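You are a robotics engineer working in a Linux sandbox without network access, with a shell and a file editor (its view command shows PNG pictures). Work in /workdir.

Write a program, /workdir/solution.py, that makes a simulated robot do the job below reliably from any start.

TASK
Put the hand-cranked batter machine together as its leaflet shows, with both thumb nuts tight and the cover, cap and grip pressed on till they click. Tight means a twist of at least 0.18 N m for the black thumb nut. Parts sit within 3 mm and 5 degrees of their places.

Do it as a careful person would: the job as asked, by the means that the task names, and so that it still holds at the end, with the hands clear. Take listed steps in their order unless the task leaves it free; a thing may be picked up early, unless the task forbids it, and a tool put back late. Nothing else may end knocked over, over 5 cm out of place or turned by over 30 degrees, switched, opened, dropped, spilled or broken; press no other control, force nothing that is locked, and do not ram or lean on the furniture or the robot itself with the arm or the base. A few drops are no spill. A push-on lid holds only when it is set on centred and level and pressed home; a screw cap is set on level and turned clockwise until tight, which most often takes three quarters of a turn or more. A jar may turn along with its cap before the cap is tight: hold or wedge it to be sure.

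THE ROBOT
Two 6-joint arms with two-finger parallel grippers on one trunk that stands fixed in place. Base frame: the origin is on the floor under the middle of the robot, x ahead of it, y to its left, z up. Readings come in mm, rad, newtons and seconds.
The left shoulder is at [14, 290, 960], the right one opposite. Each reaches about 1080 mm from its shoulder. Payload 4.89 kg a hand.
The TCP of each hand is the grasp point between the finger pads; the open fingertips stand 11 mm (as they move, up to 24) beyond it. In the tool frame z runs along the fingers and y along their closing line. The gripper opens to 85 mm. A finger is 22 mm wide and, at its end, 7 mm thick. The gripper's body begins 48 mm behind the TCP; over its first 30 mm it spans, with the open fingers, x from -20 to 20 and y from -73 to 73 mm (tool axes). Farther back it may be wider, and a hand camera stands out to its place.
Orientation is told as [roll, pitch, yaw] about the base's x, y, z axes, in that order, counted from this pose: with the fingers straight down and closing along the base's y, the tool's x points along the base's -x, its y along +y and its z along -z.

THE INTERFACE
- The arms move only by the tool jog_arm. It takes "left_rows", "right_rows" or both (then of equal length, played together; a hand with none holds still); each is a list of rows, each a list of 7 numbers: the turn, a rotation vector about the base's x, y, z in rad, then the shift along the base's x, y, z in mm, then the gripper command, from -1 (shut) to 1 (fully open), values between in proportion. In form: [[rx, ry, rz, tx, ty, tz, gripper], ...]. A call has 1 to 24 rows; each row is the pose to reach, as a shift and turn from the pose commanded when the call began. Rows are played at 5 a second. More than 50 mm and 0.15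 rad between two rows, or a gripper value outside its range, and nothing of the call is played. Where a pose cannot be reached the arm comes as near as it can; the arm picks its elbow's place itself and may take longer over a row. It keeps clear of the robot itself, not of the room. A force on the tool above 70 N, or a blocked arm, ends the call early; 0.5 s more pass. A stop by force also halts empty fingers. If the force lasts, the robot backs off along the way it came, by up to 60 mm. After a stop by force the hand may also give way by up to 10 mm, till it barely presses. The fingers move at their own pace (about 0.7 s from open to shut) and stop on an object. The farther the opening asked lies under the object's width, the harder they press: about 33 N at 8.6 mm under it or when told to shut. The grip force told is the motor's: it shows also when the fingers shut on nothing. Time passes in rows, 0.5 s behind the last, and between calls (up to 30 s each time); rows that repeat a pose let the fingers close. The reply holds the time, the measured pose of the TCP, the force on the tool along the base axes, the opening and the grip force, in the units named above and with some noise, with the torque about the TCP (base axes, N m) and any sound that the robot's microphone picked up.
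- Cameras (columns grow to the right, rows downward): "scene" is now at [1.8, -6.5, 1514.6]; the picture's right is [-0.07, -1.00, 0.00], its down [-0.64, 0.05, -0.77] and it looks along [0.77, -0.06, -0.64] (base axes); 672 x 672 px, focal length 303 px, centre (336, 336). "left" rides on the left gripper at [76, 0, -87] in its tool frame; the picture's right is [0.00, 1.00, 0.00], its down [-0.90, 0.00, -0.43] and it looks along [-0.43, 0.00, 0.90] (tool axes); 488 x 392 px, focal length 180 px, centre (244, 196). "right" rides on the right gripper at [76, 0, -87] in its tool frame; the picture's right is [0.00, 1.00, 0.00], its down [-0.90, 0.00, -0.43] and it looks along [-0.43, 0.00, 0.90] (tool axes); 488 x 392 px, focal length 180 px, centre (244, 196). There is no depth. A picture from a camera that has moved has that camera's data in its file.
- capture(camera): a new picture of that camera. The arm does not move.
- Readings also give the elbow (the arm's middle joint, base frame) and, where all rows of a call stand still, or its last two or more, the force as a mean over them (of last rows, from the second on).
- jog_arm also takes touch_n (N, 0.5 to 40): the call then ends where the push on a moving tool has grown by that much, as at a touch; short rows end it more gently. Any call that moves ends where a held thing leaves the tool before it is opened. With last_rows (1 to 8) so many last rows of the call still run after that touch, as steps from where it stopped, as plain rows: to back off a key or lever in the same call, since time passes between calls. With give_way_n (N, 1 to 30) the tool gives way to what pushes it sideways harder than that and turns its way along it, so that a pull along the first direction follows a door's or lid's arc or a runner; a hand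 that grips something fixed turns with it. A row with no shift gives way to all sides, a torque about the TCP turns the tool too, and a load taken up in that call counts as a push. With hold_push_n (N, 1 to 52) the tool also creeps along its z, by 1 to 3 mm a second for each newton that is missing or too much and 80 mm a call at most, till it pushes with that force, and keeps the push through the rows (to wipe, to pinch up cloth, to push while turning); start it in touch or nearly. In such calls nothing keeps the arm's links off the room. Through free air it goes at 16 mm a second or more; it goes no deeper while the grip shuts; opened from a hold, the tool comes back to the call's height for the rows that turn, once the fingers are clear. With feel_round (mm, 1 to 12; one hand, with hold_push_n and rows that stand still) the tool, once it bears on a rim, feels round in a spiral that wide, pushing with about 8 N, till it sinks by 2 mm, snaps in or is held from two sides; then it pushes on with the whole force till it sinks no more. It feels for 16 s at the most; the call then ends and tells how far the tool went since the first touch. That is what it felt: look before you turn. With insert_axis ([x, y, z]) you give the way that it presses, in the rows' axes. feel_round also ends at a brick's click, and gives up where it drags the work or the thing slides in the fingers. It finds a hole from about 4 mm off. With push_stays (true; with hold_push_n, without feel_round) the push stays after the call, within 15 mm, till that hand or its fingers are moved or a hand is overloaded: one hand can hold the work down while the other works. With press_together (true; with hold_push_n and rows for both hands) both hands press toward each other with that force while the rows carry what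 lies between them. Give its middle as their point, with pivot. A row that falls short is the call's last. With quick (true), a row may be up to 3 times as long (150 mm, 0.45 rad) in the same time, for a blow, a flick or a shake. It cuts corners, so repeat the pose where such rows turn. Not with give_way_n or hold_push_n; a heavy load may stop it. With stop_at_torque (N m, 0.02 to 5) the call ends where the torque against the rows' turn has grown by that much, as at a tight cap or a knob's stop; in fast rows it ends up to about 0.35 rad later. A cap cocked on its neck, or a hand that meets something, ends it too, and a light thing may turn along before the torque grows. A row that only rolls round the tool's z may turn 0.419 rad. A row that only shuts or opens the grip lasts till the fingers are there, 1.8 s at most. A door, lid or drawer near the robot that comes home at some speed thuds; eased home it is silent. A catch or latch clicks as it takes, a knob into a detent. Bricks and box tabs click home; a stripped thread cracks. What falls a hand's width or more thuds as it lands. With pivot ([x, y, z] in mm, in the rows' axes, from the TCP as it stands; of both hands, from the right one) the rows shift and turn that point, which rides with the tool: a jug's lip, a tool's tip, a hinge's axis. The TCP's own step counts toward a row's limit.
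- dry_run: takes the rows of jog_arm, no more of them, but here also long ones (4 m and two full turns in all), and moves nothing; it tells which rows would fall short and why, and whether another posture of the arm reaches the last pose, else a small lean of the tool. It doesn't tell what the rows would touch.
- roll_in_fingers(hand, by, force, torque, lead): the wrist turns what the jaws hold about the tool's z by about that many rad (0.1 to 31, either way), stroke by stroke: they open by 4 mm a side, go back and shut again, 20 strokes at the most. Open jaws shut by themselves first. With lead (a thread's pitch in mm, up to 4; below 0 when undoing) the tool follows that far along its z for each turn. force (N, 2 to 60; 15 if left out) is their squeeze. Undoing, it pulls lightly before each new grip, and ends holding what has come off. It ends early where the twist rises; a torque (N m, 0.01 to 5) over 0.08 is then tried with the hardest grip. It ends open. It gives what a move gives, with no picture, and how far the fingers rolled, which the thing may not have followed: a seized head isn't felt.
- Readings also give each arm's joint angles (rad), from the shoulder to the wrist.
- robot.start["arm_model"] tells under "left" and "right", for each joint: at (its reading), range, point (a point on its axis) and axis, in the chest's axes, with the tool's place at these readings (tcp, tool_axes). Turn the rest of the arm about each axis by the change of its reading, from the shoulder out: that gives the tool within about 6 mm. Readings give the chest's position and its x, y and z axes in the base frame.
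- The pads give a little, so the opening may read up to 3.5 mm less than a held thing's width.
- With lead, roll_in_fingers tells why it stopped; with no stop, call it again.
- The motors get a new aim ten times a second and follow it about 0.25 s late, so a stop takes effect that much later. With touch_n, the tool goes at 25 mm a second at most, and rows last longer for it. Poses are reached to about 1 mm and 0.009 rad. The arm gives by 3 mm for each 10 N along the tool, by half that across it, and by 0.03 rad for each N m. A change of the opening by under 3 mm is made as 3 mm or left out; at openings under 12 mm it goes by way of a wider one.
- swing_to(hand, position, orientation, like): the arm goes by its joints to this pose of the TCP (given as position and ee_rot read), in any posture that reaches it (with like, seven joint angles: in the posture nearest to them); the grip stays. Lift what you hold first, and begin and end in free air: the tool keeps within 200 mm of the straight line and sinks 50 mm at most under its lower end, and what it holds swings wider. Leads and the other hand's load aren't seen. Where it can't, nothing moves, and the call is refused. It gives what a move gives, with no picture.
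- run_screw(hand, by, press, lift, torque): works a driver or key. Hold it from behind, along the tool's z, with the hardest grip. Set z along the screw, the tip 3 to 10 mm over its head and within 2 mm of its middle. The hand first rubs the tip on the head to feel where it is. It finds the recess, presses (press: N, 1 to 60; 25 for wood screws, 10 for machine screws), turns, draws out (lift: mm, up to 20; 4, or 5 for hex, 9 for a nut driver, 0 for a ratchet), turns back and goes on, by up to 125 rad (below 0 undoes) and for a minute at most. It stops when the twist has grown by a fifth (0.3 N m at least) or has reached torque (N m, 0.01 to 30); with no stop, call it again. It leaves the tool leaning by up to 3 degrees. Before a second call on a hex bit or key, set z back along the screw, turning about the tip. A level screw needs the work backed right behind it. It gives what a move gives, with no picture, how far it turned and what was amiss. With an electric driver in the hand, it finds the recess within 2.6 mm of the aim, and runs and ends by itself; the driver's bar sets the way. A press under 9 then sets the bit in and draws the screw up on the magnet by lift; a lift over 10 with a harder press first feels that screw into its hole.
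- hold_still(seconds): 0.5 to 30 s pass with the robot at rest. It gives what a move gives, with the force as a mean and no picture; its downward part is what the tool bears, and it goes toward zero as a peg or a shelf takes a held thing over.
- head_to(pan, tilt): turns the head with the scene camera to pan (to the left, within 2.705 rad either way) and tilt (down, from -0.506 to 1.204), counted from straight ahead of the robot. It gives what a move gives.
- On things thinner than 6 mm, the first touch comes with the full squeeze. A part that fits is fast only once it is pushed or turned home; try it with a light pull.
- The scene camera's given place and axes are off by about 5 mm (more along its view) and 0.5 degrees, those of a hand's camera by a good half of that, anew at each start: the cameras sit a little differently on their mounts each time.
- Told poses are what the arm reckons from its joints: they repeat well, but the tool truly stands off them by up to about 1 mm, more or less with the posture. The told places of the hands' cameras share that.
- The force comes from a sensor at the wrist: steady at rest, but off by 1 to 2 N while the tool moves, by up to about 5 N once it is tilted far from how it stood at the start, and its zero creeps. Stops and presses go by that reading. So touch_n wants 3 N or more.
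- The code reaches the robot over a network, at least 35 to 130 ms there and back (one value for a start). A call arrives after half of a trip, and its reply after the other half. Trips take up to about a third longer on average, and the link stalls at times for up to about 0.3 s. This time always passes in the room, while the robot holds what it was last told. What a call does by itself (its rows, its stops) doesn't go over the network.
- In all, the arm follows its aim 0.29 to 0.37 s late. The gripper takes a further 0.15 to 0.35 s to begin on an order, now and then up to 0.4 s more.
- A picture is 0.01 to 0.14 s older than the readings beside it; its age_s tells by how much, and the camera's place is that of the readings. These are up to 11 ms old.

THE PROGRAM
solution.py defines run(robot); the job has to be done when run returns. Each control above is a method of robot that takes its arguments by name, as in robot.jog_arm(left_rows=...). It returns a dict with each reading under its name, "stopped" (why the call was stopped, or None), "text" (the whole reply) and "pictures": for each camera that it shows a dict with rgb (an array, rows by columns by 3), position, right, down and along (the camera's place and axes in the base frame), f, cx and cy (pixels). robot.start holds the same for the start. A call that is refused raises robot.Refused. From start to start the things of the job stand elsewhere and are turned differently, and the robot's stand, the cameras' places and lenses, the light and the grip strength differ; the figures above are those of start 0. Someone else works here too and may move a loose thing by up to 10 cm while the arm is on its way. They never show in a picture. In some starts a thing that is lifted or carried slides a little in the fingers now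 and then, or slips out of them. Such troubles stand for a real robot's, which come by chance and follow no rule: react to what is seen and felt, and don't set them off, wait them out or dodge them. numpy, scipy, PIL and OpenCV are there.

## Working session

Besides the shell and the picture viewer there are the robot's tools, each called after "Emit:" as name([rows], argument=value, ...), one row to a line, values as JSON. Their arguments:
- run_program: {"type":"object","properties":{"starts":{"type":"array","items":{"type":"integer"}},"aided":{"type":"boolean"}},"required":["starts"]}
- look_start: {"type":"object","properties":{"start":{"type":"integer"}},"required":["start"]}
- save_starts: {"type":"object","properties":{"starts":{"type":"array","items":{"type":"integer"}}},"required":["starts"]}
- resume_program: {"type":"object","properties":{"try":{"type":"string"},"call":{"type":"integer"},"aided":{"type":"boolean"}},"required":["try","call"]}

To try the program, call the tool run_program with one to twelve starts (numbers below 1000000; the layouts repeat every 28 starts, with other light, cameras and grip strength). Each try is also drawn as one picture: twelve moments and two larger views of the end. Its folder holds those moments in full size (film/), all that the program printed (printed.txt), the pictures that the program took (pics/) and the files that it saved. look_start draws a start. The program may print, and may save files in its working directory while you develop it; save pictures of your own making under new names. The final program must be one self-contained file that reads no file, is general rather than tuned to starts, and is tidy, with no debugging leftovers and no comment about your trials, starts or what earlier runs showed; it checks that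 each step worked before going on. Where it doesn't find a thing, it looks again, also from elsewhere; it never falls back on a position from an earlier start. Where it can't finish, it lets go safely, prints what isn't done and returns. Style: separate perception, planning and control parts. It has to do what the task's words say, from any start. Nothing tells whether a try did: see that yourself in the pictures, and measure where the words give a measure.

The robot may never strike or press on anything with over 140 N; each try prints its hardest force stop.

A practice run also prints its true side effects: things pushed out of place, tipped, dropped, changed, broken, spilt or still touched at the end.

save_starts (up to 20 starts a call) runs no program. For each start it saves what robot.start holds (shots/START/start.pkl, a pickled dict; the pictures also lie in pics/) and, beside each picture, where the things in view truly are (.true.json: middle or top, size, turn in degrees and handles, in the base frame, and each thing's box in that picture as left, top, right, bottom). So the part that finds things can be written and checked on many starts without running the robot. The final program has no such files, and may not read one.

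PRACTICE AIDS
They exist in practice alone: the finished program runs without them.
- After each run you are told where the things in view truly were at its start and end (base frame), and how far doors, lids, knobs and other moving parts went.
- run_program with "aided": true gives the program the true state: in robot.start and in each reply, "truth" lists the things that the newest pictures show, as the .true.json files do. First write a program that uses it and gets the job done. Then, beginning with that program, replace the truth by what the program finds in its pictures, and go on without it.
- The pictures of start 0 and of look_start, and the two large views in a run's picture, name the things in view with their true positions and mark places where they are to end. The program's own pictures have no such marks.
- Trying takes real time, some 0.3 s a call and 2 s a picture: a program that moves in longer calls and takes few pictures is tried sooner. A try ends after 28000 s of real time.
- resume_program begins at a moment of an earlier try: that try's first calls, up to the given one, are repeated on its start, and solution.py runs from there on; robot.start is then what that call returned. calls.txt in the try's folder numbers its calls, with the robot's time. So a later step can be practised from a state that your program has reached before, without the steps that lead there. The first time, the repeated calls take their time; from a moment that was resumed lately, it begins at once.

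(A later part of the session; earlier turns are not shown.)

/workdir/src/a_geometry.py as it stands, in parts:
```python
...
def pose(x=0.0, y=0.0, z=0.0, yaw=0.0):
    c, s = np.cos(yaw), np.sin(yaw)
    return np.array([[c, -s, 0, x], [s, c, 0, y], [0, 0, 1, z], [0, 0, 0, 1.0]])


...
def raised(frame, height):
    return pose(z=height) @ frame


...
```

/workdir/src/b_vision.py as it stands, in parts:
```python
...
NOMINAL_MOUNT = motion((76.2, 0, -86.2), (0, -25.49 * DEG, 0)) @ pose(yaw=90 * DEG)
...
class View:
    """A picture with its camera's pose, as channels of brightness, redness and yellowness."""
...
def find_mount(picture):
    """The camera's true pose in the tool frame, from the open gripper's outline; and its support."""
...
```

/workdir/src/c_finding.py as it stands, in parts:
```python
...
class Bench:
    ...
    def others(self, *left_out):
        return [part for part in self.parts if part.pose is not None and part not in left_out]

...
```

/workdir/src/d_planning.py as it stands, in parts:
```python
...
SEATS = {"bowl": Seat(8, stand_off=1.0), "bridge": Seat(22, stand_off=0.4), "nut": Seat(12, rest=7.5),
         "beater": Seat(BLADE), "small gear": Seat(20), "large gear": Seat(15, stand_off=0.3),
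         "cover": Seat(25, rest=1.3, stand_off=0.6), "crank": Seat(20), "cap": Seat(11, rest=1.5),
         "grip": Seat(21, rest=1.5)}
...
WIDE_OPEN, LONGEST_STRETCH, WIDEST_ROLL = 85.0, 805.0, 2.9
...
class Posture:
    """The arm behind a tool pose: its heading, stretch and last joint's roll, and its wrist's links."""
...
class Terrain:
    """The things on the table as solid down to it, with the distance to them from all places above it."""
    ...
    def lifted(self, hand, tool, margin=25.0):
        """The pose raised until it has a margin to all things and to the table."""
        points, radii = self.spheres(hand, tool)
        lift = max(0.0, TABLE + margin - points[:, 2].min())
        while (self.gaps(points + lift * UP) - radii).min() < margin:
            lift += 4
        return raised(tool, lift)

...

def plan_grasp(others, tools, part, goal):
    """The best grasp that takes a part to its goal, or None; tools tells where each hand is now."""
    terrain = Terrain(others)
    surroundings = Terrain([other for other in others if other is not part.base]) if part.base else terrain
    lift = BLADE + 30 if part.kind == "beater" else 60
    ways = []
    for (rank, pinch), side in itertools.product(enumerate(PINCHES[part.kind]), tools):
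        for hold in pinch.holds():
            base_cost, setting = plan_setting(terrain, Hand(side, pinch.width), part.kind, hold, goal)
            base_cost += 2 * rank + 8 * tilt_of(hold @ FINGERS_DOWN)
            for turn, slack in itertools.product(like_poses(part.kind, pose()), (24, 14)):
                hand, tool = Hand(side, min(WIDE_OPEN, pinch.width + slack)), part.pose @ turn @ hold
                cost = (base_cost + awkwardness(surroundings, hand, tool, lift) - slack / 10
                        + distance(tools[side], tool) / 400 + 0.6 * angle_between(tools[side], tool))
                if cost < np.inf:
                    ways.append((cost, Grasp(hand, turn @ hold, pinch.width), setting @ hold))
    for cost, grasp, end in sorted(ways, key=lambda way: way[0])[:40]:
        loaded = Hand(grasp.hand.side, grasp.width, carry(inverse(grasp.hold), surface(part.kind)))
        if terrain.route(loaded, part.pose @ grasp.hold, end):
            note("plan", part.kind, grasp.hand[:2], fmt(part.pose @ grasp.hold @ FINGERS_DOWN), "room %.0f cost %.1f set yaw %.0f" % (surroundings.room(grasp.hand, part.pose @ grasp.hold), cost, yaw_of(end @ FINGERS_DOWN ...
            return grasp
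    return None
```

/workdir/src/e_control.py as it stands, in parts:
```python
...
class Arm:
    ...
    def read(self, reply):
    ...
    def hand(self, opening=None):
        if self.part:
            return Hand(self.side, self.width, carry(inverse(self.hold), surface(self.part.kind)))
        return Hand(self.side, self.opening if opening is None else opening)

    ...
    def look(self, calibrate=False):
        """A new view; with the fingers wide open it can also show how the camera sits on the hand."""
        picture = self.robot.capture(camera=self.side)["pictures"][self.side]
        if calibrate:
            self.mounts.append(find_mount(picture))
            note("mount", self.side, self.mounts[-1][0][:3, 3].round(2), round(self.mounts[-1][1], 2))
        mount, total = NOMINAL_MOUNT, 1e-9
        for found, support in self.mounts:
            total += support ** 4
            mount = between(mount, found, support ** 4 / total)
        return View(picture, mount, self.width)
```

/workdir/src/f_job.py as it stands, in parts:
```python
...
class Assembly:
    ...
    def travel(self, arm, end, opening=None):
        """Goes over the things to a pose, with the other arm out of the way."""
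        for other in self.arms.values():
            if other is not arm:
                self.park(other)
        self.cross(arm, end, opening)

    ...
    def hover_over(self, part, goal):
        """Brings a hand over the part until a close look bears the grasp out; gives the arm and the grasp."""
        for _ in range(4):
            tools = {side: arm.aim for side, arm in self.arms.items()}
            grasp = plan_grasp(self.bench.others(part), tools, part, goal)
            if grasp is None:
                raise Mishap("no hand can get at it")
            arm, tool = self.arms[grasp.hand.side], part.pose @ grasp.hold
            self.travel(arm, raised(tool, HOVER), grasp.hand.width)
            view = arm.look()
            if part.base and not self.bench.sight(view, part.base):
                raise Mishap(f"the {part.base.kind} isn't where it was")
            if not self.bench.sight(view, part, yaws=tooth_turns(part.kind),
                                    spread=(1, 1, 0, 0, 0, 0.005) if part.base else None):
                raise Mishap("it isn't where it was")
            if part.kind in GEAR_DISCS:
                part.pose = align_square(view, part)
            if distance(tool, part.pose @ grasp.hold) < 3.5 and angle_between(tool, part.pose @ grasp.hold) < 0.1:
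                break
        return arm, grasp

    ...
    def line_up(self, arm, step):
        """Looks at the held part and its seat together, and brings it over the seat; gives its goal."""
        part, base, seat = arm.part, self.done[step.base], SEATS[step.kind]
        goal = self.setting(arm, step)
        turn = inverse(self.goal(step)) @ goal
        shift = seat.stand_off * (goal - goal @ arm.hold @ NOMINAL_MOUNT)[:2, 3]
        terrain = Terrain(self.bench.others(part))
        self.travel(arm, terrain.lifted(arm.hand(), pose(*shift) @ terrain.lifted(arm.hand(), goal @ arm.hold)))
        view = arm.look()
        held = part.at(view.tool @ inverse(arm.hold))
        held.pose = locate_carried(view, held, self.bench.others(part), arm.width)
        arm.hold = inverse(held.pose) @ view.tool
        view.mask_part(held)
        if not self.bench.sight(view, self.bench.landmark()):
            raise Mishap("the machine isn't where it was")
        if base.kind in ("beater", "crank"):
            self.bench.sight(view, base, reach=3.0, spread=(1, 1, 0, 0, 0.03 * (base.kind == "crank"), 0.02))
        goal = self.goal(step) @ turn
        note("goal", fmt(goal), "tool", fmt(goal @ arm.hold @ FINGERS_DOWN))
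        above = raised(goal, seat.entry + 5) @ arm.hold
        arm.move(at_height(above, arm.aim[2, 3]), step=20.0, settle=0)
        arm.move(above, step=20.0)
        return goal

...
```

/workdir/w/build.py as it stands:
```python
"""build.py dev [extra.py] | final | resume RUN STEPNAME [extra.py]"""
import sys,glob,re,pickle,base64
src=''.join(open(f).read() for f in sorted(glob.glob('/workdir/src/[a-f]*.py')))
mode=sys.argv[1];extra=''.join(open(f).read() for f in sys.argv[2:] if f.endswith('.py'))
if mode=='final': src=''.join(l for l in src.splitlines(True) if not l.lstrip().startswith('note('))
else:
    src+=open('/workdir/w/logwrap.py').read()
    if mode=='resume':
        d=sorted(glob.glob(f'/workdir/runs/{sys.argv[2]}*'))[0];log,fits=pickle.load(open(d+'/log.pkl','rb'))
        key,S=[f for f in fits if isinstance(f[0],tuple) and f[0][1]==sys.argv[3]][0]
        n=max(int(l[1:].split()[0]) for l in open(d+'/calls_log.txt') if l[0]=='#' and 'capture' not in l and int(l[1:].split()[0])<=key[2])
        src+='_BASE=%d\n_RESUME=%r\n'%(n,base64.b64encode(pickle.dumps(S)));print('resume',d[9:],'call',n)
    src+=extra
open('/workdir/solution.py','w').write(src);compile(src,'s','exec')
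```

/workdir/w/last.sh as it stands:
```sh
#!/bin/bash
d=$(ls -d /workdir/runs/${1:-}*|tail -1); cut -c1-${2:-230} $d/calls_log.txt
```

Emit:
run_program(starts=[17], aided=true)

```text
start 17: the program ran to its end; ended at 279 s after 124 calls; force stops 0; side effects: none; picture: runs/015_start17/film.png
truly, at the start (base frame, mm): batter machine stand middle [744.0, -46.0, 813.0], turned -88.0 degrees; enamel batter bowl middle [717.0, 241.0, 786.0], turned -97.0 degrees; gear bridge middle [898.0, 267.0, 762.0], turned -71.0 degrees; paddle beater middle [892.0, -345.0, 809.0], turned -55.0 degrees; small gear middle [631.0, -194.0, 746.0], turned -97.0 degrees; paddle beater middle [938.0, -411.0, 809.0], turned -55.0 degrees; small gear middle [861.0, -194.0, 746.0], turned -84.0 degrees; large gear middle [665.0, -309.0, 764.0], turned -104.0 degrees; crank arm middle [617.0, 77.0, 755.0], turned -92.0 degrees; black thumb nut middle [636.0, -5.0, 748.0], turned -93.0 degrees; black thumb nut middle [631.0, -55.0, 748.0], turned -79.0 degrees; gear cover middle [770.0, -336.0, 754.0], turned -100.0 degrees; red hub cap middle [858.0, -137.0, 747.0], turned -121.0 degrees; wooden crank grip middle [621.0, -122.0, 758.0], turned -79.0 degrees; beater holder middle [915.0, -378.0, 792.0], turned -55.0 degrees; drying rest middle [898.0, 267.0, 746.0], turned -71.0 degrees
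truly, at the end (base frame, mm): batter machine stand middle [744.0, -46.0, 813.0], turned -88.0 degrees; enamel batter bowl middle [716.0, 244.0, 786.0], turned -101.0 degrees; gear bridge middle [898.0, 267.0, 762.0], turned -71.0 degrees; paddle beater middle [892.0, -345.0, 809.0], turned -55.0 degrees; small gear middle [631.0, -194.0, 746.0], turned -97.0 degrees; paddle beater middle [938.0, -411.0, 809.0], turned -55.0 degrees; small gear middle [861.0, -194.0, 746.0], turned -84.0 degrees; large gear middle [665.0, -309.0, 764.0], turned -104.0 degrees; crank arm middle [617.0, 77.0, 755.0], turned -92.0 degrees; black thumb nut middle [636.0, -5.0, 748.0], turned -93.0 degrees; black thumb nut middle [631.0, -55.0, 748.0], turned -79.0 degrees; gear cover middle [770.0, -336.0, 754.0], turned -100.0 degrees; red hub cap middle [858.0, -137.0, 747.0], turned -121.0 degrees; wooden crank grip middle [621.0, -122.0, 758.0], turned -79.0 degrees
bowl: there is no way there
bowl: there is no way there
bowl: there is no way there
bowl: there is no way there
bowl: there is no way there
Stopped: the bowl failed 5 times
Not done: bowl, bridge, left thumb nut, right thumb nut, left beater, right beater, left small gear, right small gear, large gear, cover, crank, cap, grip
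real time 261 cpu 103
```

```bash
cd /workdir && w/last.sh | head -50; head -30 runs/015*/calls.txt | cut -c1-100 | tail -8
```

```text
#1 2s l n7  p 520.4,399.6,1029.6 r -0.002,0,0 F -0.5,-0.7,-1 T 0.1,-0.1,-0.01 w85.3 
#2 5s r n8  p 779.7,-150.1,1029.7 r 0,0,0 F -0.2,0.2,0.3 T -0.04,-0.05,0 w85.3 
#3 capture | TRUE 744,-46 z740 yaw -88 tilt 0
   mount right [ 73.87  -0.76 -82.21] 0.76
#4 8s r n7  p 880.1,-350.5,1030.3 r 0,0,0 F -0.2,0.5,0.1 T -0.07,-0.05,0 w85.3 
#5 capture | TRUE 744,-46 z740 yaw -88 tilt 0
   mount right [ 73.93  -0.72 -82.24] 0.73
#6 11s r n11  p 519.5,-399.5,1029.7 r 0,-0.002,0 F 0.1,0.3,0.7 T -0.04,0.03,-0.01 w85.3 
#7 15s l n13  p 799.9,20.4,1029.9 r 0,0,0 F 0,-0.6,-1 T 0.09,-0.02,-0.01 w85.3 
#8 capture | TRUE 744,-46 z740 yaw -88 tilt 0
   mount left [ 78.89   0.51 -89.08] 0.81
#9 17s l n6  p 779.8,200.2,1030.1 r -0.002,0,0 F -0.1,-1.8,-0.4 T 0.28,-0.04,0.01 w85.3 
#10 capture | TRUE 744,-46 z740 yaw -88 tilt 0
   mount left [ 78.9    0.53 -89.07] 0.81
   leaflet 0.9894807057765623
   found stand 0.61 743.8 -46.2 740.0 yaw -88.2 tilt 0.0
   found bowl 0.43 716.6 242.1 740.0 yaw 0.0 tilt 0.0
   found bridge 0.56 896.4 266.0 752.0 yaw -70.8 tilt 0.0
   found holder 0.39 914.4 -378.8 740.0 yaw -55.4 tilt 0.0
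   found large gear 0.32 664.6 -309.3 740.0 yaw -4.5 tilt 0.0
   found small gear 0.42 631.0 -192.9 740.0 yaw -17.3 tilt 0.0
   found small gear 0.38 860.9 -193.0 740.0 yaw -5.0 tilt 0.0
   found nut 0.85 635.1 -5.1 740.0 yaw 0.0 tilt 0.0
   found nut 0.85 630.0 -54.9 740.0 yaw -0.0 tilt 0.0
   found grip 0.73 619.8 -121.9 740.0 yaw 0.0 tilt 0.0
   found cap 0.63 858.2 -137.0 740.0 yaw -0.0 tilt 0.0
   found cover 0.76 770.5 -335.7 740.0 yaw -100.0 tilt 0.0
   found crank 0.47 616.1 101.7 740.0 yaw -90.5 tilt 0.0
   ==== STEP bowl
   plan bowl ('left', 27) 716.6 321.1 834.3 yaw 0.0 tilt 0.0 room 123 cost -1.7 set yaw -28
#11 33s l n1  p 779.8,200.2,1030 r 0,0,0 F -0.1,-1.5,-0.1 T 0.23,-0.03,0 w85.3 
#12 35s l n1  p 779.8,200.2,1030 r 0,0,0 F -0.1,-1.5,-0.6 T 0.24,-0.03,0.01 w27.4 
#13 37s l n7  p 716.7,321.2,879.8 r 0,0,0 F 0.2,-0.7,-0.4 T 0.1,0.01,-0.01 w27.4 
#14 capture | TRUE 717,241 z740 yaw -97 tilt 0
   sight bowl 717.2 240.1 740.0 yaw 0.0 tilt 0.0 q 0.85 moved 2.1
#15 38s l n1  p 717.6,318.9,869.7 r 0,0,0 F -0.1,-0.5,-0.2 T 0.09,-0.03,0 w27.4 
#16 40s l n8 touch_=8.0 p 717.5,318.7,834.2 r 0,0,0 F -0.5,-0.6,0.5 T 0.1,-0.09,0 w27.4 
#17 42s l n1  p 717.8,318.3,835.2 r -0.017,-0.002,0.004 F 0.6,-2.2,1.8 T -0.47,-0.09,0.13 w4.3 
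#18 capture | TRUE 715,241 z740 yaw -99 tilt 0
   gripped bowl 714.8 237.8 740.0 yaw 0.2 tilt 0.8 q 0.67 nominal 717.9 237.5 740.0 yaw 0.2 tilt 0.8
#19 43s l n2  p 717.4,318.8,849.5 r 0.007,0,0 F -0.6,-0.7,-3.4 T 0.29,-0.1,-0.01 w3.6 
>> bowl: there is no way there
#20 46s l n2  p 720.8,319.2,855.8 r 0.002,0,0 F 0.1,-0.4,-2.8 T 0.26,0,-0.02 w3.6 
#21 48s l n13 touch_=5.0 p 720.4,319.2,841 r -0.009,0,0 F 0.5,-1.1,-2.7 T 0.12,0.06,0.02 w3.6 {'stopped': 'touch'}
#22 50s l n1  p 720.4,319,841.2 r 0.002,0,0 F -0.1,-0.8,-0.4 T 0.12,-0.01,0 w18.0 
#23 51s l n4  p 720.2,319,885.8 r 0.002,0,0 F 0.2,-0.3,-1.1 T 0.04,0.01,0 w18.0 
   ==== STEP bowl
#24 54s l n8  p 519.6,399.5,1029.5 r 0,0,0 F 0.3,-0.7,-1 T 0.11,0.04,0 w18.0 
#25 57s r n11  p 780.3,-149.8,1029.8 r 0,0,0 F 0.3,-0.1,0.9 T -0.01,0.03,0.02 w85.3 
#26 capture | TRUE 717,247 z740 yaw -100 tilt 0
23 51.0 s jog_arm
24 53.8 s jog_arm
25 57.2 s jog_arm
26 57.3 s capture
27 60.1 s jog_arm
28 60.2 s capture
29 63.7 s jog_arm
30 65.1 s jog_arm
```

```bash
cd /workdir && python - <<'E'
d=open('src/d_planning.py').read()
d=d.replace('''def plan_grasp(''','''def plan_look(terrain, hand, kind, hold, goal):
    """The tool's pose for a look at the seat, past the part in the hand."""
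    over = terrain.lifted(hand, goal @ hold)
    for share in np.linspace(SEATS[kind].stand_off, 0, 6):
        tool = terrain.lifted(hand, pose(*share * (goal - over @ NOMINAL_MOUNT)[:2, 3]) @ over)
        if Posture(hand.side, raised(tool, 20)).stretch < LONGEST_STRETCH - 15:
            return tool
    return over


def plan_grasp(''')
open('src/d_planning.py','w').write(d)
f=open('src/f_job.py').read()
i=f.index('        shift = seat.stand_off');j=f.index('        view = arm.look()\n        held')
f=f[:i]+'''        self.travel(arm, plan_look(Terrain(self.bench.others(part)), arm.hand(), step.kind, arm.hold, goal))
'''+f[j:]
open('src/f_job.py','w').write(f)
e=open('src/e_control.py').read()
i=e.index('            self.mounts.append');
e=e[:i]+'''            self.mounts.append(find_mount(picture))
        return View(picture, max(self.mounts, key=lambda found: found[1])[0], self.width)


'''
open('src/e_control.py','w').write(e)
E
python w/build.py dev
```

```text
(no output)
```

Emit:
run_program(starts=[17], aided=true)

```text
start 17: the program ran to its end; ended at 949 s after 434 calls; force stops 0; side effects: none; picture: runs/016_start17/film.png
truly, at the start (base frame, mm): batter machine stand middle [744.0, -46.0, 813.0], turned -88.0 degrees; enamel batter bowl middle [717.0, 241.0, 786.0], turned -97.0 degrees; gear bridge middle [898.0, 267.0, 762.0], turned -71.0 degrees; paddle beater middle [892.0, -345.0, 809.0], turned -55.0 degrees; small gear middle [631.0, -194.0, 746.0], turned -97.0 degrees; paddle beater middle [938.0, -411.0, 809.0], turned -55.0 degrees; small gear middle [861.0, -194.0, 746.0], turned -84.0 degrees; large gear middle [665.0, -309.0, 764.0], turned -104.0 degrees; crank arm middle [617.0, 77.0, 755.0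], turned -92.0 degrees; black thumb nut middle [636.0, -5.0, 748.0], turned -93.0 degrees; black thumb nut middle [631.0, -55.0, 748.0], turned -79.0 degrees; gear cover middle [770.0, -336.0, 754.0], turned -100.0 degrees; red hub cap middle [858.0, -137.0, 747.0], turned -121.0 degrees; wooden crank grip middle [621.0, -122.0, 758.0], turned -79.0 degrees; beater holder middle [915.0, -378.0, 792.0], turned -55.0 degrees; drying rest middle [898.0, 267.0, 746.0], turned -71.0 degrees
truly, at the end (base frame, mm): batter machine stand middle [744.0, -46.0, 813.0], turned -88.0 degrees; enamel batter bowl middle [744.0, -45.0, 802.0], turned -132.0 degrees; gear bridge middle [744.0, -46.0, 874.0], turned -88.0 degrees; paddle beater middle [743.0, -6.0, 839.0], turned -88.0 degrees; small gear middle [743.0, -5.0, 883.0], turned 94.0 degrees; paddle beater middle [745.0, -87.0, 839.0], turned -88.0 degrees; small gear middle [746.0, -87.0, 883.0], turned -87.0 degrees; large gear middle [744.0, -46.0, 899.0], turned 92.0 degrees; crank arm middle [745.0, -72.0, 918.0], turned -88.0 degrees; black thumb nut middle [741.0, 58.0, 882.0], turned -89.0 degrees; black thumb nut middle [747.0, -150.0, 882.0], turned -107.0 degrees; gear cover middle [744.0, -46.0, 888.0], turned -89.0 degrees; red hub cap middle [744.0, -46.0, 922.0], turned -104.0 degrees; wooden crank grip middle [746.0, -101.0, 930.0], turned -59.0 degrees
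bowl: it doesn't go in
bowl: the fingers didn't close on it as they should
bowl: the fingers didn't close on it as they should
bowl: the fingers didn't close on it as they should
The batter machine is together.
real time 1061 cpu 148
```

```bash
cd /workdir; w/last.sh | awk '/STEP bowl/{n++} n==1' | cut -c1-170 | head -60;  w/last.sh | awk '/STEP bowl/{n++} n==2' | tail -9| cut -c1-170
```

```text
   ==== STEP bowl
   plan bowl ('left', 27) 716.7 321.3 834.3 yaw 0.0 tilt 0.0 room 123 cost -1.7 set yaw -28
#11 36s l n1  p 779.9,200.2,1030.5 r 0,0,0 F 0.4,-1.1,-0.1 T 0.15,0.05,-0.02 w85.3 
#12 38s l n1  p 780,200.2,1030.5 r 0,0,0 F 0.5,-0.9,-0.4 T 0.12,0.05,-0.01 w27.4 
#13 40s l n7  p 716.7,321.2,879.1 r 0,0,0 F 0.1,-0.5,-0.1 T 0.08,0.01,-0.01 w27.4 
#14 capture | TRUE 717,241 z740 yaw -97 tilt 0
   sight bowl 717.2 240.1 740.0 yaw -0.0 tilt 0.0 q 0.84 moved 2.2
#15 41s l n1  p 716.9,318.9,869.5 r 0,0,0 F 0.6,-0.4,0.4 T 0.06,0.09,0.01 w27.4 
#16 44s l n8 touch_=8.0 p 717.3,318.8,833.4 r 0,0,0 F -0.1,-0.5,-0.1 T 0.07,-0.02,0 w27.4 
#17 45s l n1  p 717.7,318.3,835 r -0.017,-0.002,0.002 F 1.2,-1.7,1.7 T -0.48,0.05,0.09 w4.0 
#18 capture | TRUE 714,242 z740 yaw -99 tilt 1
   gripped bowl 714.5 237.7 740.0 yaw 0.1 tilt 0.9 q 0.67 nominal 717.7 237.6 740.0 yaw 0.1 tilt 0.9
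#19 46s l n2  p 717,318.9,848.1 r 0.005,0,0 F 0.3,-0.3,-3 T 0.24,0.02,-0.02 w3.6 
#20 52s l n16  p 789.5,1.1,980.8 r 0.004,-0.002,-0.488 F 0,-0.1,-2.9 T 0.17,-0.08,-0.01 w3.6 
#21 capture | TRUE 751,-63 z874 yaw -128 tilt 5
   carried bowl 749.0 -66.6 884.2 yaw -27.9 tilt 0.8 -> 758.8 -70.0 889.1 yaw -27.5 tilt 7.5 change 5.74 support 0.53 kept 0.29
   sight stand 743.9 -46.2 740.0 yaw -88.0 tilt 0.0 q 0.67 moved 0.3
   goal 743.9 -46.2 756.0 yaw -28.0 tilt 0.0 tool 785.9 22.1 845.0 yaw -28.7 tilt 7.4
#22 54s l n2  p 786.4,22.3,981 r -0.031,0.126,-0.501 F 0.9,-1,-2.7 T 0.29,0.02,0 w3.6 
#23 56s l n8  p 786.1,22.9,857.9 r -0.033,0.122,-0.501 F 0.1,-1.9,-2.1 T 0.33,-0.09,-0.03 w3.6 
#24 57s l n8 touch_=5.0 p 786.4,22.3,856.6 r -0.035,0.124,-0.501 F 0.4,-1.6,-2.2 T 0.14,0.1,0 w3.6 {'stopped': 'touch'}
   gap [ 0.5  0.2 11.6]
#25 65s l n4 hold_p=8.0 feel_r=4.0 insert=[0, 0, -1] p 784.4,20.8,851 r -0.087,0.136,-0.459 F -0.4,-0.5,-0.7 T 0.05,0.06,-0.04 w3.6 {'stopped': 'stopped in row 4 (left ha
   gap after feel [-1.5 -1.3  6. ]
#26 66s l n2  p 784.8,21.2,857.6 r -0.081,0.134,-0.457 F 0.8,-0.7,-3.9 T 0.29,0.03,-0.02 w3.6 
#27 72s l n14  p 790.4,-0.8,941.9 r -0.025,0.129,0.806 F -0.4,-0.7,-2.6 T 0.27,0.07,-0.01 w3.6 
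#28 capture | TRUE 839,-60 z835 yaw -54 tilt 6
   carried bowl 844.0 -59.4 852.1 yaw 46.8 tilt 0.0 -> 845.8 -58.3 854.2 yaw 47.5 tilt 1.3 change 2.99 support 0.60 kept 0.19
   sight stand 744.1 -45.3 740.0 yaw -88.2 tilt 0.0 q 0.62 moved 0.9
   goal 744.1 -45.3 756.0 yaw 46.8 tilt 0.0 tool 691.0 13.2 844.5 yaw 45.7 tilt 8.7
#29 74s l n6  p 691.1,13.5,942.2 r -0.01,0.154,0.801 F 0.3,-0.4,-2.8 T 0.22,0.13,-0.02 w3.6 
#30 76s l n6  p 691.5,13,857.5 r -0.014,0.153,0.801 F 0.5,-1.3,-1.8 T 0.18,-0.01,0.02 w3.6 
#31 77s l n8 touch_=5.0 p 692,12.7,856.7 r -0.017,0.152,0.803 F 0.6,-0.1,-0.2 T 0.15,0.07,0.04 w3.6 {'stopped': 'touch'}
   gap [ 1.  -0.5 12.2]
#32 93s l n4 hold_p=8.0 feel_r=4.0 insert=[0, 0, -1] p 688.5,12.3,850.1 r -0.076,0.127,0.864 F 0.7,-0.6,-0.1 T 0.19,0.03,0.02 w3.2 {'stopped': 'stopped in row 4 (left han
   gap after feel [-2.5 -0.9  5.6]
#33 94s l n2  p 688.2,12.3,857.5 r -0.072,0.127,0.864 F -0.1,-0.8,-3.1 T 0.28,0.1,-0.02 w3.2 
#34 98s l n8  p 788.1,-1.3,940.6 r -0.012,0.15,0.796 F 0.4,-0.8,-2.8 T 0.28,0.18,-0.03 w3.2 
#35 capture | TRUE 835,-61 z835 yaw -55 tilt 6
   carried bowl 841.1 -60.1 852.5 yaw 46.8 tilt 0.5 -> 839.0 -60.2 850.6 yaw 47.3 tilt 0.9 change 2.80 support 0.64 kept 0.25
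   sight stand 744.4 -45.7 740.0 yaw -88.2 tilt 0.0 q 0.64 moved 0.5
   goal 744.4 -45.7 756.0 yaw 46.8 tilt 0.0 tool 692.7 13.4 845.6 yaw 45.1 tilt 8.3
#36 100s l n5  p 693,13.3,940.8 r -0.025,0.14,0.787 F 1,-0.9,-3.8 T 0.28,0.25,-0.03 w3.2 
#37 102s l n6  p 692.9,13.7,858.2 r -0.025,0.141,0.787 F -0.2,-0.6,-2.1 T 0.25,0.09,0.01 w3.2 
#38 103s l n8 touch_=5.0 p 692.5,13.7,856.7 r -0.025,0.141,0.787 F 0.6,-0.6,-2.4 T 0.27,0.19,0 w3.2 {'stopped': 'touch'}
   gap [-0.2  0.3 11.1]
#39 118s l n4 hold_p=8.0 feel_r=4.0 insert=[0, 0, -1] p 690.7,14.9,848.2 r -0.113,0.133,0.84 F 0.2,-0.6,-0.6 T 0.21,0.09,-0.02 w3.2 {'stopped': 'stopped in row 4 (left ha
   gap after feel [-2.   1.5  2.6]
#40 119s l n2  p 691.2,15.4,857.9 r -0.117,0.134,0.839 F 0.5,-0.9,-2.6 T 0.29,0.18,-0.02 w3.2 
>> bowl: it doesn't go in
#41 125s l n19  p 725.4,318,849.1 r -0.027,0.138,-0.028 F 0.4,-0.6,-2.7 T 0.28,0.01,-0.03 w3.2 
#42 127s l n13 touch_=5.0 p 725.2,318.5,838.2 r -0.028,0.138,-0.028 F 0.9,-0.5,-2.4 T 0.16,0.08,-0.01 w3.2 {'stopped': 'touch'}
#43 128s l n1  p 725.2,318.5,838.2 r -0.028,0.138,-0.026 F 0.4,-1,-1 T 0.13,0.09,-0.02 w16.9 
#44 130s l n4  p 724.8,318.1,883.3 r -0.019,0.143,-0.026 F 0.4,-1.4,-0.9 T 0.21,0.06,-0.03 w16.9 
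#59 172s l n7  p 710.7,323.3,879.6 r 0,0.002,-0.002 F 0.3,-0.8,-0.6 T 0.12,0.04,0.01 w27.4 
#60 capture | TRUE 711,243 z740 yaw -111 tilt 0
   sight bowl 711.6 241.9 740.0 yaw 0.0 tilt 0.0 q 0.84 moved 2.2
#61 173s l n1  p 711.4,320.7,869.5 r 0.002,0.004,-0.002 F 0.3,-0.8,0 T 0.13,0.04,-0.01 w27.4 
#62 176s l n8 touch_=8.0 p 711.7,320.8,834.8 r 0.002,0.002,-0.002 F 0.9,-0.5,-0.1 T 0.07,0.12,-0.01 w27.4 
#63 177s l n1  p 711.5,320.4,835.6 r -0.016,0.003,-0.005 F -0.4,-1.5,2.2 T -0.55,0.09,-0.1 w5.8 
#64 178s l n1  p 711.3,320.8,834.9 r 0.002,-0.003,0.002 F 0.3,-0.2,-0.5 T 0.02,0.04,0 w26.6 
#65 180s l n4  p 711.3,320.4,880 r 0.002,-0.003,0.002 F 0.4,-0.8,-0.8 T 0.1,0.04,-0.01 w26.6 
>> bowl: the fingers didn't close on it as they should
```

```bash
cd /workdir && w/last.sh | awk '/STEP bridge/{n++} n>=1' | grep -E "^ |capture|hold_p|by=|>>" | grep -v "capture$" | cut -c1-190 | sed 's/ tilt 0\.0//; s/ tilt 0\b//g; s/capture | //'
```

```text
   ==== STEP bridge
   plan bridge ('left', 85.0) 897.0 266.2 762.5 yaw -70.9 room 33 cost 0.8 set yaw -88
#140 TRUE 898,267 z752 yaw -71
   sight bridge 897.4 266.3 752.0 yaw -70.7 q 0.74 moved 0.4
#144 TRUE 897,266 z752 yaw -71
   gripped bridge 896.8 266.2 752.0 yaw -70.7 q 0.62 nominal 896.9 265.7 752.0 yaw -70.8.0
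#147 TRUE 746,-77 z911 yaw -88
   carried bridge 745.4 -77.2 911.7 yaw -87.5.7 -> 745.5 -77.3 910.7 yaw -87.5.8 change 0.61 support 0.82 kept 0.67
   sight stand 744.1 -47.4 740.0 yaw -88.0 q 0.88 moved 0.9
   goal 744.1 -47.4 864.0 yaw -88.0 tool 744.0 -47.8 874.7 yaw -88.2.0
   gap [ 0.4 -0.2 22.2]
#151 364s l n4 hold_p=8.0 feel_r=4.0 insert=[0, 0, -1] p 744.3,-46.3,874.7 r 0.002,0.002,-1.538 F 0.7,-1.1,-2 T 0.14,0.09,0.01 w74.2 {'stopped': 'stopped in row 4 (left hand): it sank and be
   gap after feel [ 0.3  1.5 -0. ]
#154 TRUE 744,-46 z864 yaw -88
   seated bridge 744.0 -45.8 864.0 yaw -88.1 q 0.80 off 1.6 0.0
   ==== STEP left thumb nut
   plan nut ('left', 41.5) 632.2 -1.9 769.2 yaw -45.0 tilt 10.0 room 9 cost 8.0 set yaw -13
#158 TRUE 636,-5 z740 yaw -93 | TRUE 631,-55 z740 yaw -79
   sight nut 635.0 -5.2 740.0 yaw -0.0 q 0.97 moved 0.4
#162 TRUE 635,-5 z740 yaw -93 | TRUE 631,-55 z740 yaw -79
   gripped nut 634.0 -5.7 740.0 yaw -0.2.3 q 0.79 nominal 634.8 -5.5 740.0 yaw -0.2.3
#165 TRUE 741,59 z913 yaw -76 | TRUE 631,-55 z740 yaw -79
   carried nut 740.4 57.9 913.6 yaw 17.0.2 -> 742.8 57.0 910.7 yaw 17.1 tilt 2.7 change 0.76 support 1.00 kept 0.78
   sight bridge 743.8 -45.3 864.0 yaw -88.0 q 0.78 moved 0.5
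   goal 740.2 58.6 874.0 yaw 17.0 tool 737.1 61.1 903.5 yaw -28.0 tilt 10.0
   gap [ 0.  -0.8 -0.1]
#196 483s l n1 by=25.0 lead=1.25 torque=0.3 p 740.8,58.5,902.6 r -0.004,-0.004,-0.224 F 0.4,-0.7,0.4 T 0.09,0.04,-0.02 w41.0 {'stopped': 'the twist at the wrist rose to the torque asked for'
#198 TRUE 741,58 z874 yaw -89 | TRUE 631,-55 z740 yaw -79
   seated nut 738.6 58.9 874.0 yaw 17.0 q 0.71 off 1.6 0.0
   ==== STEP right thumb nut
   plan nut ('left', 51.5) 622.2 -52.5 770.0 yaw -15.0 tilt 20.0 room 14 cost 6.6 set yaw -28
#202 TRUE 741,58 z874 yaw -89 | TRUE 631,-55 z740 yaw -79
   sight nut 630.1 -55.1 740.0 yaw -0.0 q 0.99 moved 0.4
#206 TRUE 741,58 z874 yaw -89 | TRUE 630,-55 z740 yaw -79
   gripped nut 629.7 -55.0 740.0 yaw 0.1.2 q 0.76 nominal 629.9 -55.4 740.0 yaw 0.1.2
#209 TRUE 741,58 z874 yaw -89 | TRUE 748,-150 z914 yaw -92
   carried nut 747.3 -150.0 913.9 yaw -12.9.2 -> 751.0 -152.2 910.9 yaw -12.9 tilt 1.3 change 0.82 support 0.97 kept 0.78
   sight bridge 743.9 -46.6 864.0 yaw -88.1 q 0.67 moved 1.3
   goal 747.3 -150.6 874.0 yaw -13.1 tool 740.0 -147.0 903.5 yaw -28.1 tilt 20.0
   gap [0.3 0.8 3.5]
#213 511s l n4 hold_p=8.0 feel_r=4.0 insert=[0, 0, -1] p 739.8,-145.5,910.9 r -0.002,-0.347,-0.492 F -0.1,-1,0.8 T 0.2,-0.01,0.08 w28.1 {'stopped': 'stopped in row 4 (left hand): it sank and
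   gap after feel [-0.2  1.5 -0.1]
#241 614s l n1 by=25.0 lead=1.25 torque=0.3 p 746.9,-149.7,900.8 r -0.005,0,-0.562 F 0.4,-0.6,0.1 T 0.1,0.04,0.01 w41.0 {'stopped': 'the twist at the wrist rose to the torque asked for', 'fi
#243 TRUE 741,58 z874 yaw -89 | TRUE 747,-150 z874 yaw -107
   seated nut 744.4 -149.7 874.0 yaw -13.1 q 0.54 off 3.1 0.0
   ==== STEP left beater
   plan beater ('right', 34) 887.8 -348.1 876.4 yaw 34.7 tilt 10.0 room 41 cost 0.9 set yaw 2
#248 TRUE 892,-345 z752 yaw -55 | TRUE 938,-411 z752 yaw -55
   sight holder 914.6 -379.1 740.0 yaw -55.8 q 0.68 moved 0.3
   sight beater 892.0 -345.5 844.0 yaw -55.8 q 0.91 moved 0.2
#252 TRUE 892,-345 z752 yaw -56 | TRUE 938,-411 z752 yaw -55
   gripped beater 892.1 -346.5 844.0 yaw -56.0 q 0.80 nominal 892.0 -345.9 844.0 yaw -56.0.0
#255 TRUE 743,-5 z902 yaw -88 | TRUE 938,-411 z752 yaw -55
   carried beater 742.3 -6.4 993.8 yaw -88.1.4 -> 738.5 -6.5 999.1 yaw -88.1 tilt 3.4 change 0.76 support 0.77 kept 0.78
   sight bridge 743.7 -46.0 864.0 yaw -88.4 q 0.68 moved 0.7
   goal 742.5 -5.5 874.0 yaw -88.4 tool 738.3 -5.1 905.9 yaw 1.6 tilt 10.0
   gap [ 0.3 -0.5  0.1]
#263 TRUE 743,-5 z782 yaw -89
   seated beater 743.2 -5.4 874.0 yaw -85.1 q 0.81 off 0.6 3.3
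   ==== STEP right beater
   plan beater ('right', 34) 930.2 -417.5 877.1 yaw 34.2 tilt 20.0 room 148 cost 2.4 set yaw 2
#267 TRUE 938,-411 z752 yaw -55
   sight holder 914.3 -379.5 740.0 yaw -55.1 q 0.64 moved 0.5
   sight beater 937.8 -412.3 844.0 yaw -55.1 q 0.77 moved 0.5
#271 TRUE 938,-412 z752 yaw -55
   gripped beater 937.3 -412.0 844.0 yaw -55.0.3 q 0.76 nominal 938.0 -412.7 844.0 yaw -55.0.3
#274 TRUE 743,-5 z782 yaw -89 | TRUE 745,-87 z902 yaw -88
   carried beater 744.2 -86.9 993.6 yaw -88.1 -> 746.0 -86.9 994.1 yaw -88.1 tilt 13.0 change 1.81 support 0.53 kept 0.72
   sight bridge 743.5 -46.5 864.0 yaw -88.3 q 0.66 moved 0.5
   goal 744.7 -87.0 874.0 yaw -88.3 tool 736.2 -88.2 906.7 yaw 1.7 tilt 20.0
   gap [0.  0.9 0.1]
#282 TRUE 743,-5 z782 yaw -89 | TRUE 745,-87 z782 yaw -88
   seated beater 744.6 -86.8 874.0 yaw -86.8 q 0.81 off 0.2 1.5
   ==== STEP left small gear
   plan small gear ('right', 55) 630.4 -193.8 766.4 yaw -26.8 room 23 cost 0.2 set yaw 85
#286 TRUE 631,-194 z740 yaw -97 | TRUE 861,-194 z740 yaw -84
   sight small gear 630.9 -193.8 740.0 yaw -17.2 q 0.73 moved 0.6
   square 9.9
   plan small gear ('right', 55) 630.9 -193.8 766.4 yaw -27.2 room 23 cost 0.1 set yaw 165
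#288 TRUE 631,-194 z740 yaw -97 | TRUE 861,-194 z740 yaw -84
   sight small gear 630.7 -193.5 740.0 yaw -97.2 q 0.79 moved 0.4
   square -0.3
#292 TRUE 631,-194 z740 yaw -97 | TRUE 861,-194 z740 yaw -84
   gripped small gear 630.7 -193.6 740.0 yaw -96.9.6 q 0.83 nominal 630.9 -193.2 740.0 yaw -97.3.6
   square -0.3
#296 TRUE 743,-6 z925 yaw 95 | TRUE 861,-194 z740 yaw -84
   carried small gear 743.3 -6.5 925.0 yaw 95.1.3 -> 741.5 -6.2 923.3 yaw 95.0 tilt 2.6 change 0.35 support 0.79 kept 0.78
   sight bridge 744.1 -46.1 864.0 yaw -88.4 q 0.57 moved 0.8
   sight beater 743.4 -5.8 874.0 yaw -85.1 q 0.71 moved 0.4
   goal 743.4 -5.8 877.0 yaw 94.9 tool 743.3 -6.2 902.7 yaw 164.6.0
   gap [0.2 0.  0.3]
#302 TRUE 743,-5 z877 yaw 95 | TRUE 861,-194 z740 yaw -84
   seated small gear 743.5 -6.2 877.0 yaw 94.8 q 0.67 off 0.3 0.1
   ==== STEP right small gear
   plan small gear ('right', 55) 860.7 -193.0 766.4 yaw 107.0 room 25 cost 0.5 set yaw 23
#306 TRUE 743,-5 z877 yaw 95 | TRUE 861,-194 z740 yaw -84
   sight small gear 861.0 -194.5 740.0 yaw -4.8 q 0.60 moved 1.6
   square 10.1
   plan small gear ('right', 55) 861.0 -194.5 766.4 yaw 85.2 room 29 cost -0.1 set yaw 83
#308 TRUE 743,-5 z877 yaw 95 | TRUE 861,-194 z740 yaw -84
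   sight small gear 860.6 -194.1 740.0 yaw -84.0 q 0.69 moved 0.6
   square -1.3
#312 TRUE 743,-5 z877 yaw 95 | TRUE 860,-194 z740 yaw -84
   gripped small gear 860.6 -194.2 740.0 yaw -84.3.5 q 0.70 nominal 861.0 -194.0 740.0 yaw -84.1.5
   square -0.1
#315 TRUE 743,-5 z877 yaw 95 | TRUE 745,-86 z925 yaw -87 tilt 1
   carried small gear 745.3 -86.7 924.8 yaw -86.7 -> 745.4 -85.3 923.7 yaw -86.7 tilt 5.2 change 0.65 support 0.82 kept 0.67
   sight bridge 743.5 -46.6 864.0 yaw -88.4 q 0.74 moved 0.8
   sight beater 745.3 -87.1 874.0 yaw -87.0 q 0.84 moved 0.7
   goal 745.3 -87.1 877.0 yaw -87.0 tool 745.7 -87.0 903.5 yaw 83.3.0
   gap [ 0.4 -0.2 -0.1]
#321 TRUE 743,-5 z877 yaw 95 | TRUE 746,-87 z877 yaw -87
   seated small gear 745.8 -87.8 877.0 yaw -87.1 q 0.69 off 0.9 0.1
   ==== STEP large gear
   plan large gear ('right', 34) 664.2 -308.9 795.4 yaw 85.8 room 44 cost -0.8 set yaw 2
#325 TRUE 665,-309 z740 yaw -104
   sight large gear 665.2 -310.2 740.0 yaw -4.4 q 0.58 moved 1.7
   square -11.0
   plan large gear ('right', 34) 665.2 -310.2 795.4 yaw 75.6 room 45 cost -0.6 set yaw -88
#327 TRUE 665,-309 z740 yaw -104
   sight large gear 665.2 -309.7 740.0 yaw 75.6 q 0.53 moved 0.6
   square 1.3
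#331 TRUE 665,-309 z740 yaw -104
   gripped large gear 665.0 -309.6 740.0 yaw 76.0 q 0.56 nominal 665.1 -310.1 740.0 yaw 75.4.0
#334 TRUE 744,-70 z925 yaw 91
   carried large gear 744.1 -69.4 925.3 yaw -88.3.7 -> 744.1 -70.1 924.4 yaw -88.5.8 change 0.27 support 0.58 kept 0.55
   sight bridge 743.7 -45.6 864.0 yaw -88.5 q 0.79 moved 1.1
   goal 743.7 -45.6 874.0 yaw -88.5 tool 743.5 -45.1 928.7 yaw -89.1.0
   gap [ 0.3  0.2 10.4]
#338 802s r n4 hold_p=8.0 feel_r=4.0 insert=[0, 0, -1] p 743.9,-45.6,928.3 r 0.019,0.002,-1.54 F -1.6,1.7,8.1 T 0.09,0.23,-0.02 w10.1 {'the right tool went since the first touc': [0.3, -0.5,
   gap after feel [ 0.4 -0.5 -0.4]
#341 TRUE 744,-46 z874 yaw 92
   seated large gear 744.8 -46.0 874.0 yaw -88.3 q 0.61 off 1.1 0.2
   ==== STEP cover
   plan cover ('right', 85.0) 768.6 -339.9 767.5 yaw -111.9 tilt 15.0 room 20 cost 3.0 set yaw -101
#345 TRUE 770,-336 z740 yaw -100
   sight cover 770.8 -335.4 740.0 yaw -100.0 q 0.83 moved 0.6
#349 TRUE 770,-336 z740 yaw -100
   gripped cover 770.9 -336.1 740.0 yaw -100.0.5 q 0.69 nominal 771.0 -335.5 740.0 yaw -100.2.5
#352 TRUE 738,-74 z945 yaw -89
   carried cover 738.4 -73.9 945.3 yaw -88.6.3 -> 738.3 -73.8 943.6 yaw -88.7.4 change 0.85 support 0.72 kept 0.66
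   sight bridge 743.7 -45.7 864.0 yaw -88.6 q 0.90 moved 0.1
   goal 743.7 -45.7 874.0 yaw -88.6 tool 742.9 -49.5 901.5 yaw -100.7 tilt 15.0
   gap [ 0.3 -0.3  0.2]
   press from 0.6
#362 840s r n4 hold_p=15 p 744.2,-45.5,925.5 r 0.001,0.004,-1.759 F -0.4,-0.6,14.4 T -0.05,0.15,0.02 w36.7 
#363 843s r n4 hold_p=25 p 744.2,-45.8,924.6 r 0.001,0,-1.759 F -0.5,-1.2,24.2 T -0.11,0.24,0.02 w35.6 {'heard': 'snap'}
#366 TRUE 744,-46 z874 yaw -89
   seated cover 744.0 -46.0 874.0 yaw -88.5 q 0.63 off 0.4 0.1
   ==== STEP crank
   plan crank ('right', 39) 615.9 76.5 766.8 yaw -91.0 room 32 cost 1.3 set yaw -88
#370 TRUE 617,77 z740 yaw -92
   sight crank 618.5 102.6 740.0 yaw -91.9 q 0.77 moved 2.5
#374 TRUE 617,77 z740 yaw -92
   gripped crank 618.7 102.1 740.0 yaw -92.3 q 0.63 nominal 618.3 102.7 740.0 yaw -91.8.0
#377 TRUE 746,-71 z947 yaw -88
   carried crank 745.6 -46.7 946.9 yaw -88.5.6 -> 745.4 -46.5 946.7 yaw -88.5 tilt 1.3 change 0.46 support 0.69 kept 0.56
   sight bridge 744.0 -45.9 864.0 yaw -88.5 q 0.75 moved 0.3
   goal 745.1 -46.3 903.3 yaw -88.2 tool 745.6 -70.7 930.1 yaw -87.7.0
   gap [-0.3 -0.1  0.9]
#383 TRUE 746,-72 z902 yaw -88 tilt 2
   seated crank 745.1 -46.6 903.3 yaw -87.9 q 0.62 off 0.3 0.4
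   ==== STEP cap
   plan cap ('right', 43) 860.3 -141.0 769.2 yaw -60.0 tilt 10.0 room 16 cost 2.7 set yaw -43
#387 TRUE 858,-137 z740 yaw -121
   sight cap 858.0 -137.2 740.0 yaw -0.0 q 0.81 moved 0.2
#391 TRUE 858,-137 z740 yaw -121
   gripped cap 857.6 -137.4 740.0 yaw 0.1 q 0.41 nominal 857.9 -137.2 740.0 yaw 0.1.0
#394 TRUE 745,-46 z952 yaw -104
   carried cap 745.2 -46.6 951.8 yaw 16.9.4 -> 746.1 -47.3 949.6 yaw 16.9 tilt 2.5 change 0.37 support 0.95 kept 0.81
   sight bridge 743.6 -46.0 864.0 yaw -88.2 q 0.79 moved 0.4
   goal 744.7 -46.4 912.3 yaw 17.0 tool 748.2 -49.1 940.9 yaw -43.0 tilt 10.0
   gap [-0.  -0.2  2.2]
   press from 2.3
#404 904s r n4 hold_p=15 p 745.2,-46,953.4 r -0.002,-0.002,-0.749 F -1,-0.4,13.9 T -0.04,0.19,0.02 w0.0 
#405 905s r n4 hold_p=25 p 744.9,-45.9,952.5 r 0.002,-0.002,-0.747 F -3.1,0.6,25.1 T -0.08,0.19,0.03 w0.0 {'heard': 'snap'}
#408 TRUE 744,-46 z914 yaw -104
   seated cap 745.1 -46.8 912.3 yaw 17.0 q 1.00 off 0.6 0.0
   ==== STEP grip
   plan grip ('right', 49) 620.1 -121.6 778.9 yaw -0.0 room 13 cost 0.3 set yaw 17
#412 TRUE 621,-122 z740 yaw -79
   sight grip 621.0 -122.3 740.0 yaw 0.0 q 0.97 moved 1.1
#416 TRUE 621,-122 z740 yaw -78
   gripped grip 621.0 -122.5 740.0 yaw -0.1 q 0.95 nominal 620.7 -122.4 740.0 yaw -0.1.0
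#419 TRUE 747,-100 z960 yaw -61
   carried grip 747.0 -100.8 960.1 yaw 17.2.4 -> 747.0 -100.6 959.2 yaw 17.2 tilt 2.0 change 0.26 support 0.81 kept 0.78
   sight bridge 743.2 -47.4 864.0 yaw -88.5 q 0.71 moved 1.5
   sight crank 743.9 -46.3 903.3 yaw -87.4.7 q 0.46 moved 1.9
   goal 746.3 -100.3 911.6 yaw 17.6.7 tool 745.9 -100.9 950.3 yaw 17.6.7
   gap [-0.  -0.1  0.8]
   press from 1.0
#429 941s r n4 hold_p=15 p 747.1,-100.9,972.9 r 0.002,-0.005,0.307 F 0.2,0.1,14.1 T -0.01,0.15,0.03 w0.0 
#430 943s r n4 hold_p=25 p 746.7,-100.9,972.1 r 0,-0.007,0.307 F -1.8,-1.4,24 T -0.02,0.18,0.03 w0.0 {'heard': 'snap'}
#433 TRUE 746,-101 z911 yaw -59 tilt 2
   seated grip 746.4 -101.6 911.6 yaw 17.6.7 q 0.83 off 1.3 0.0
>> The batter machine is together.
>> real time 1061 cpu 148
```

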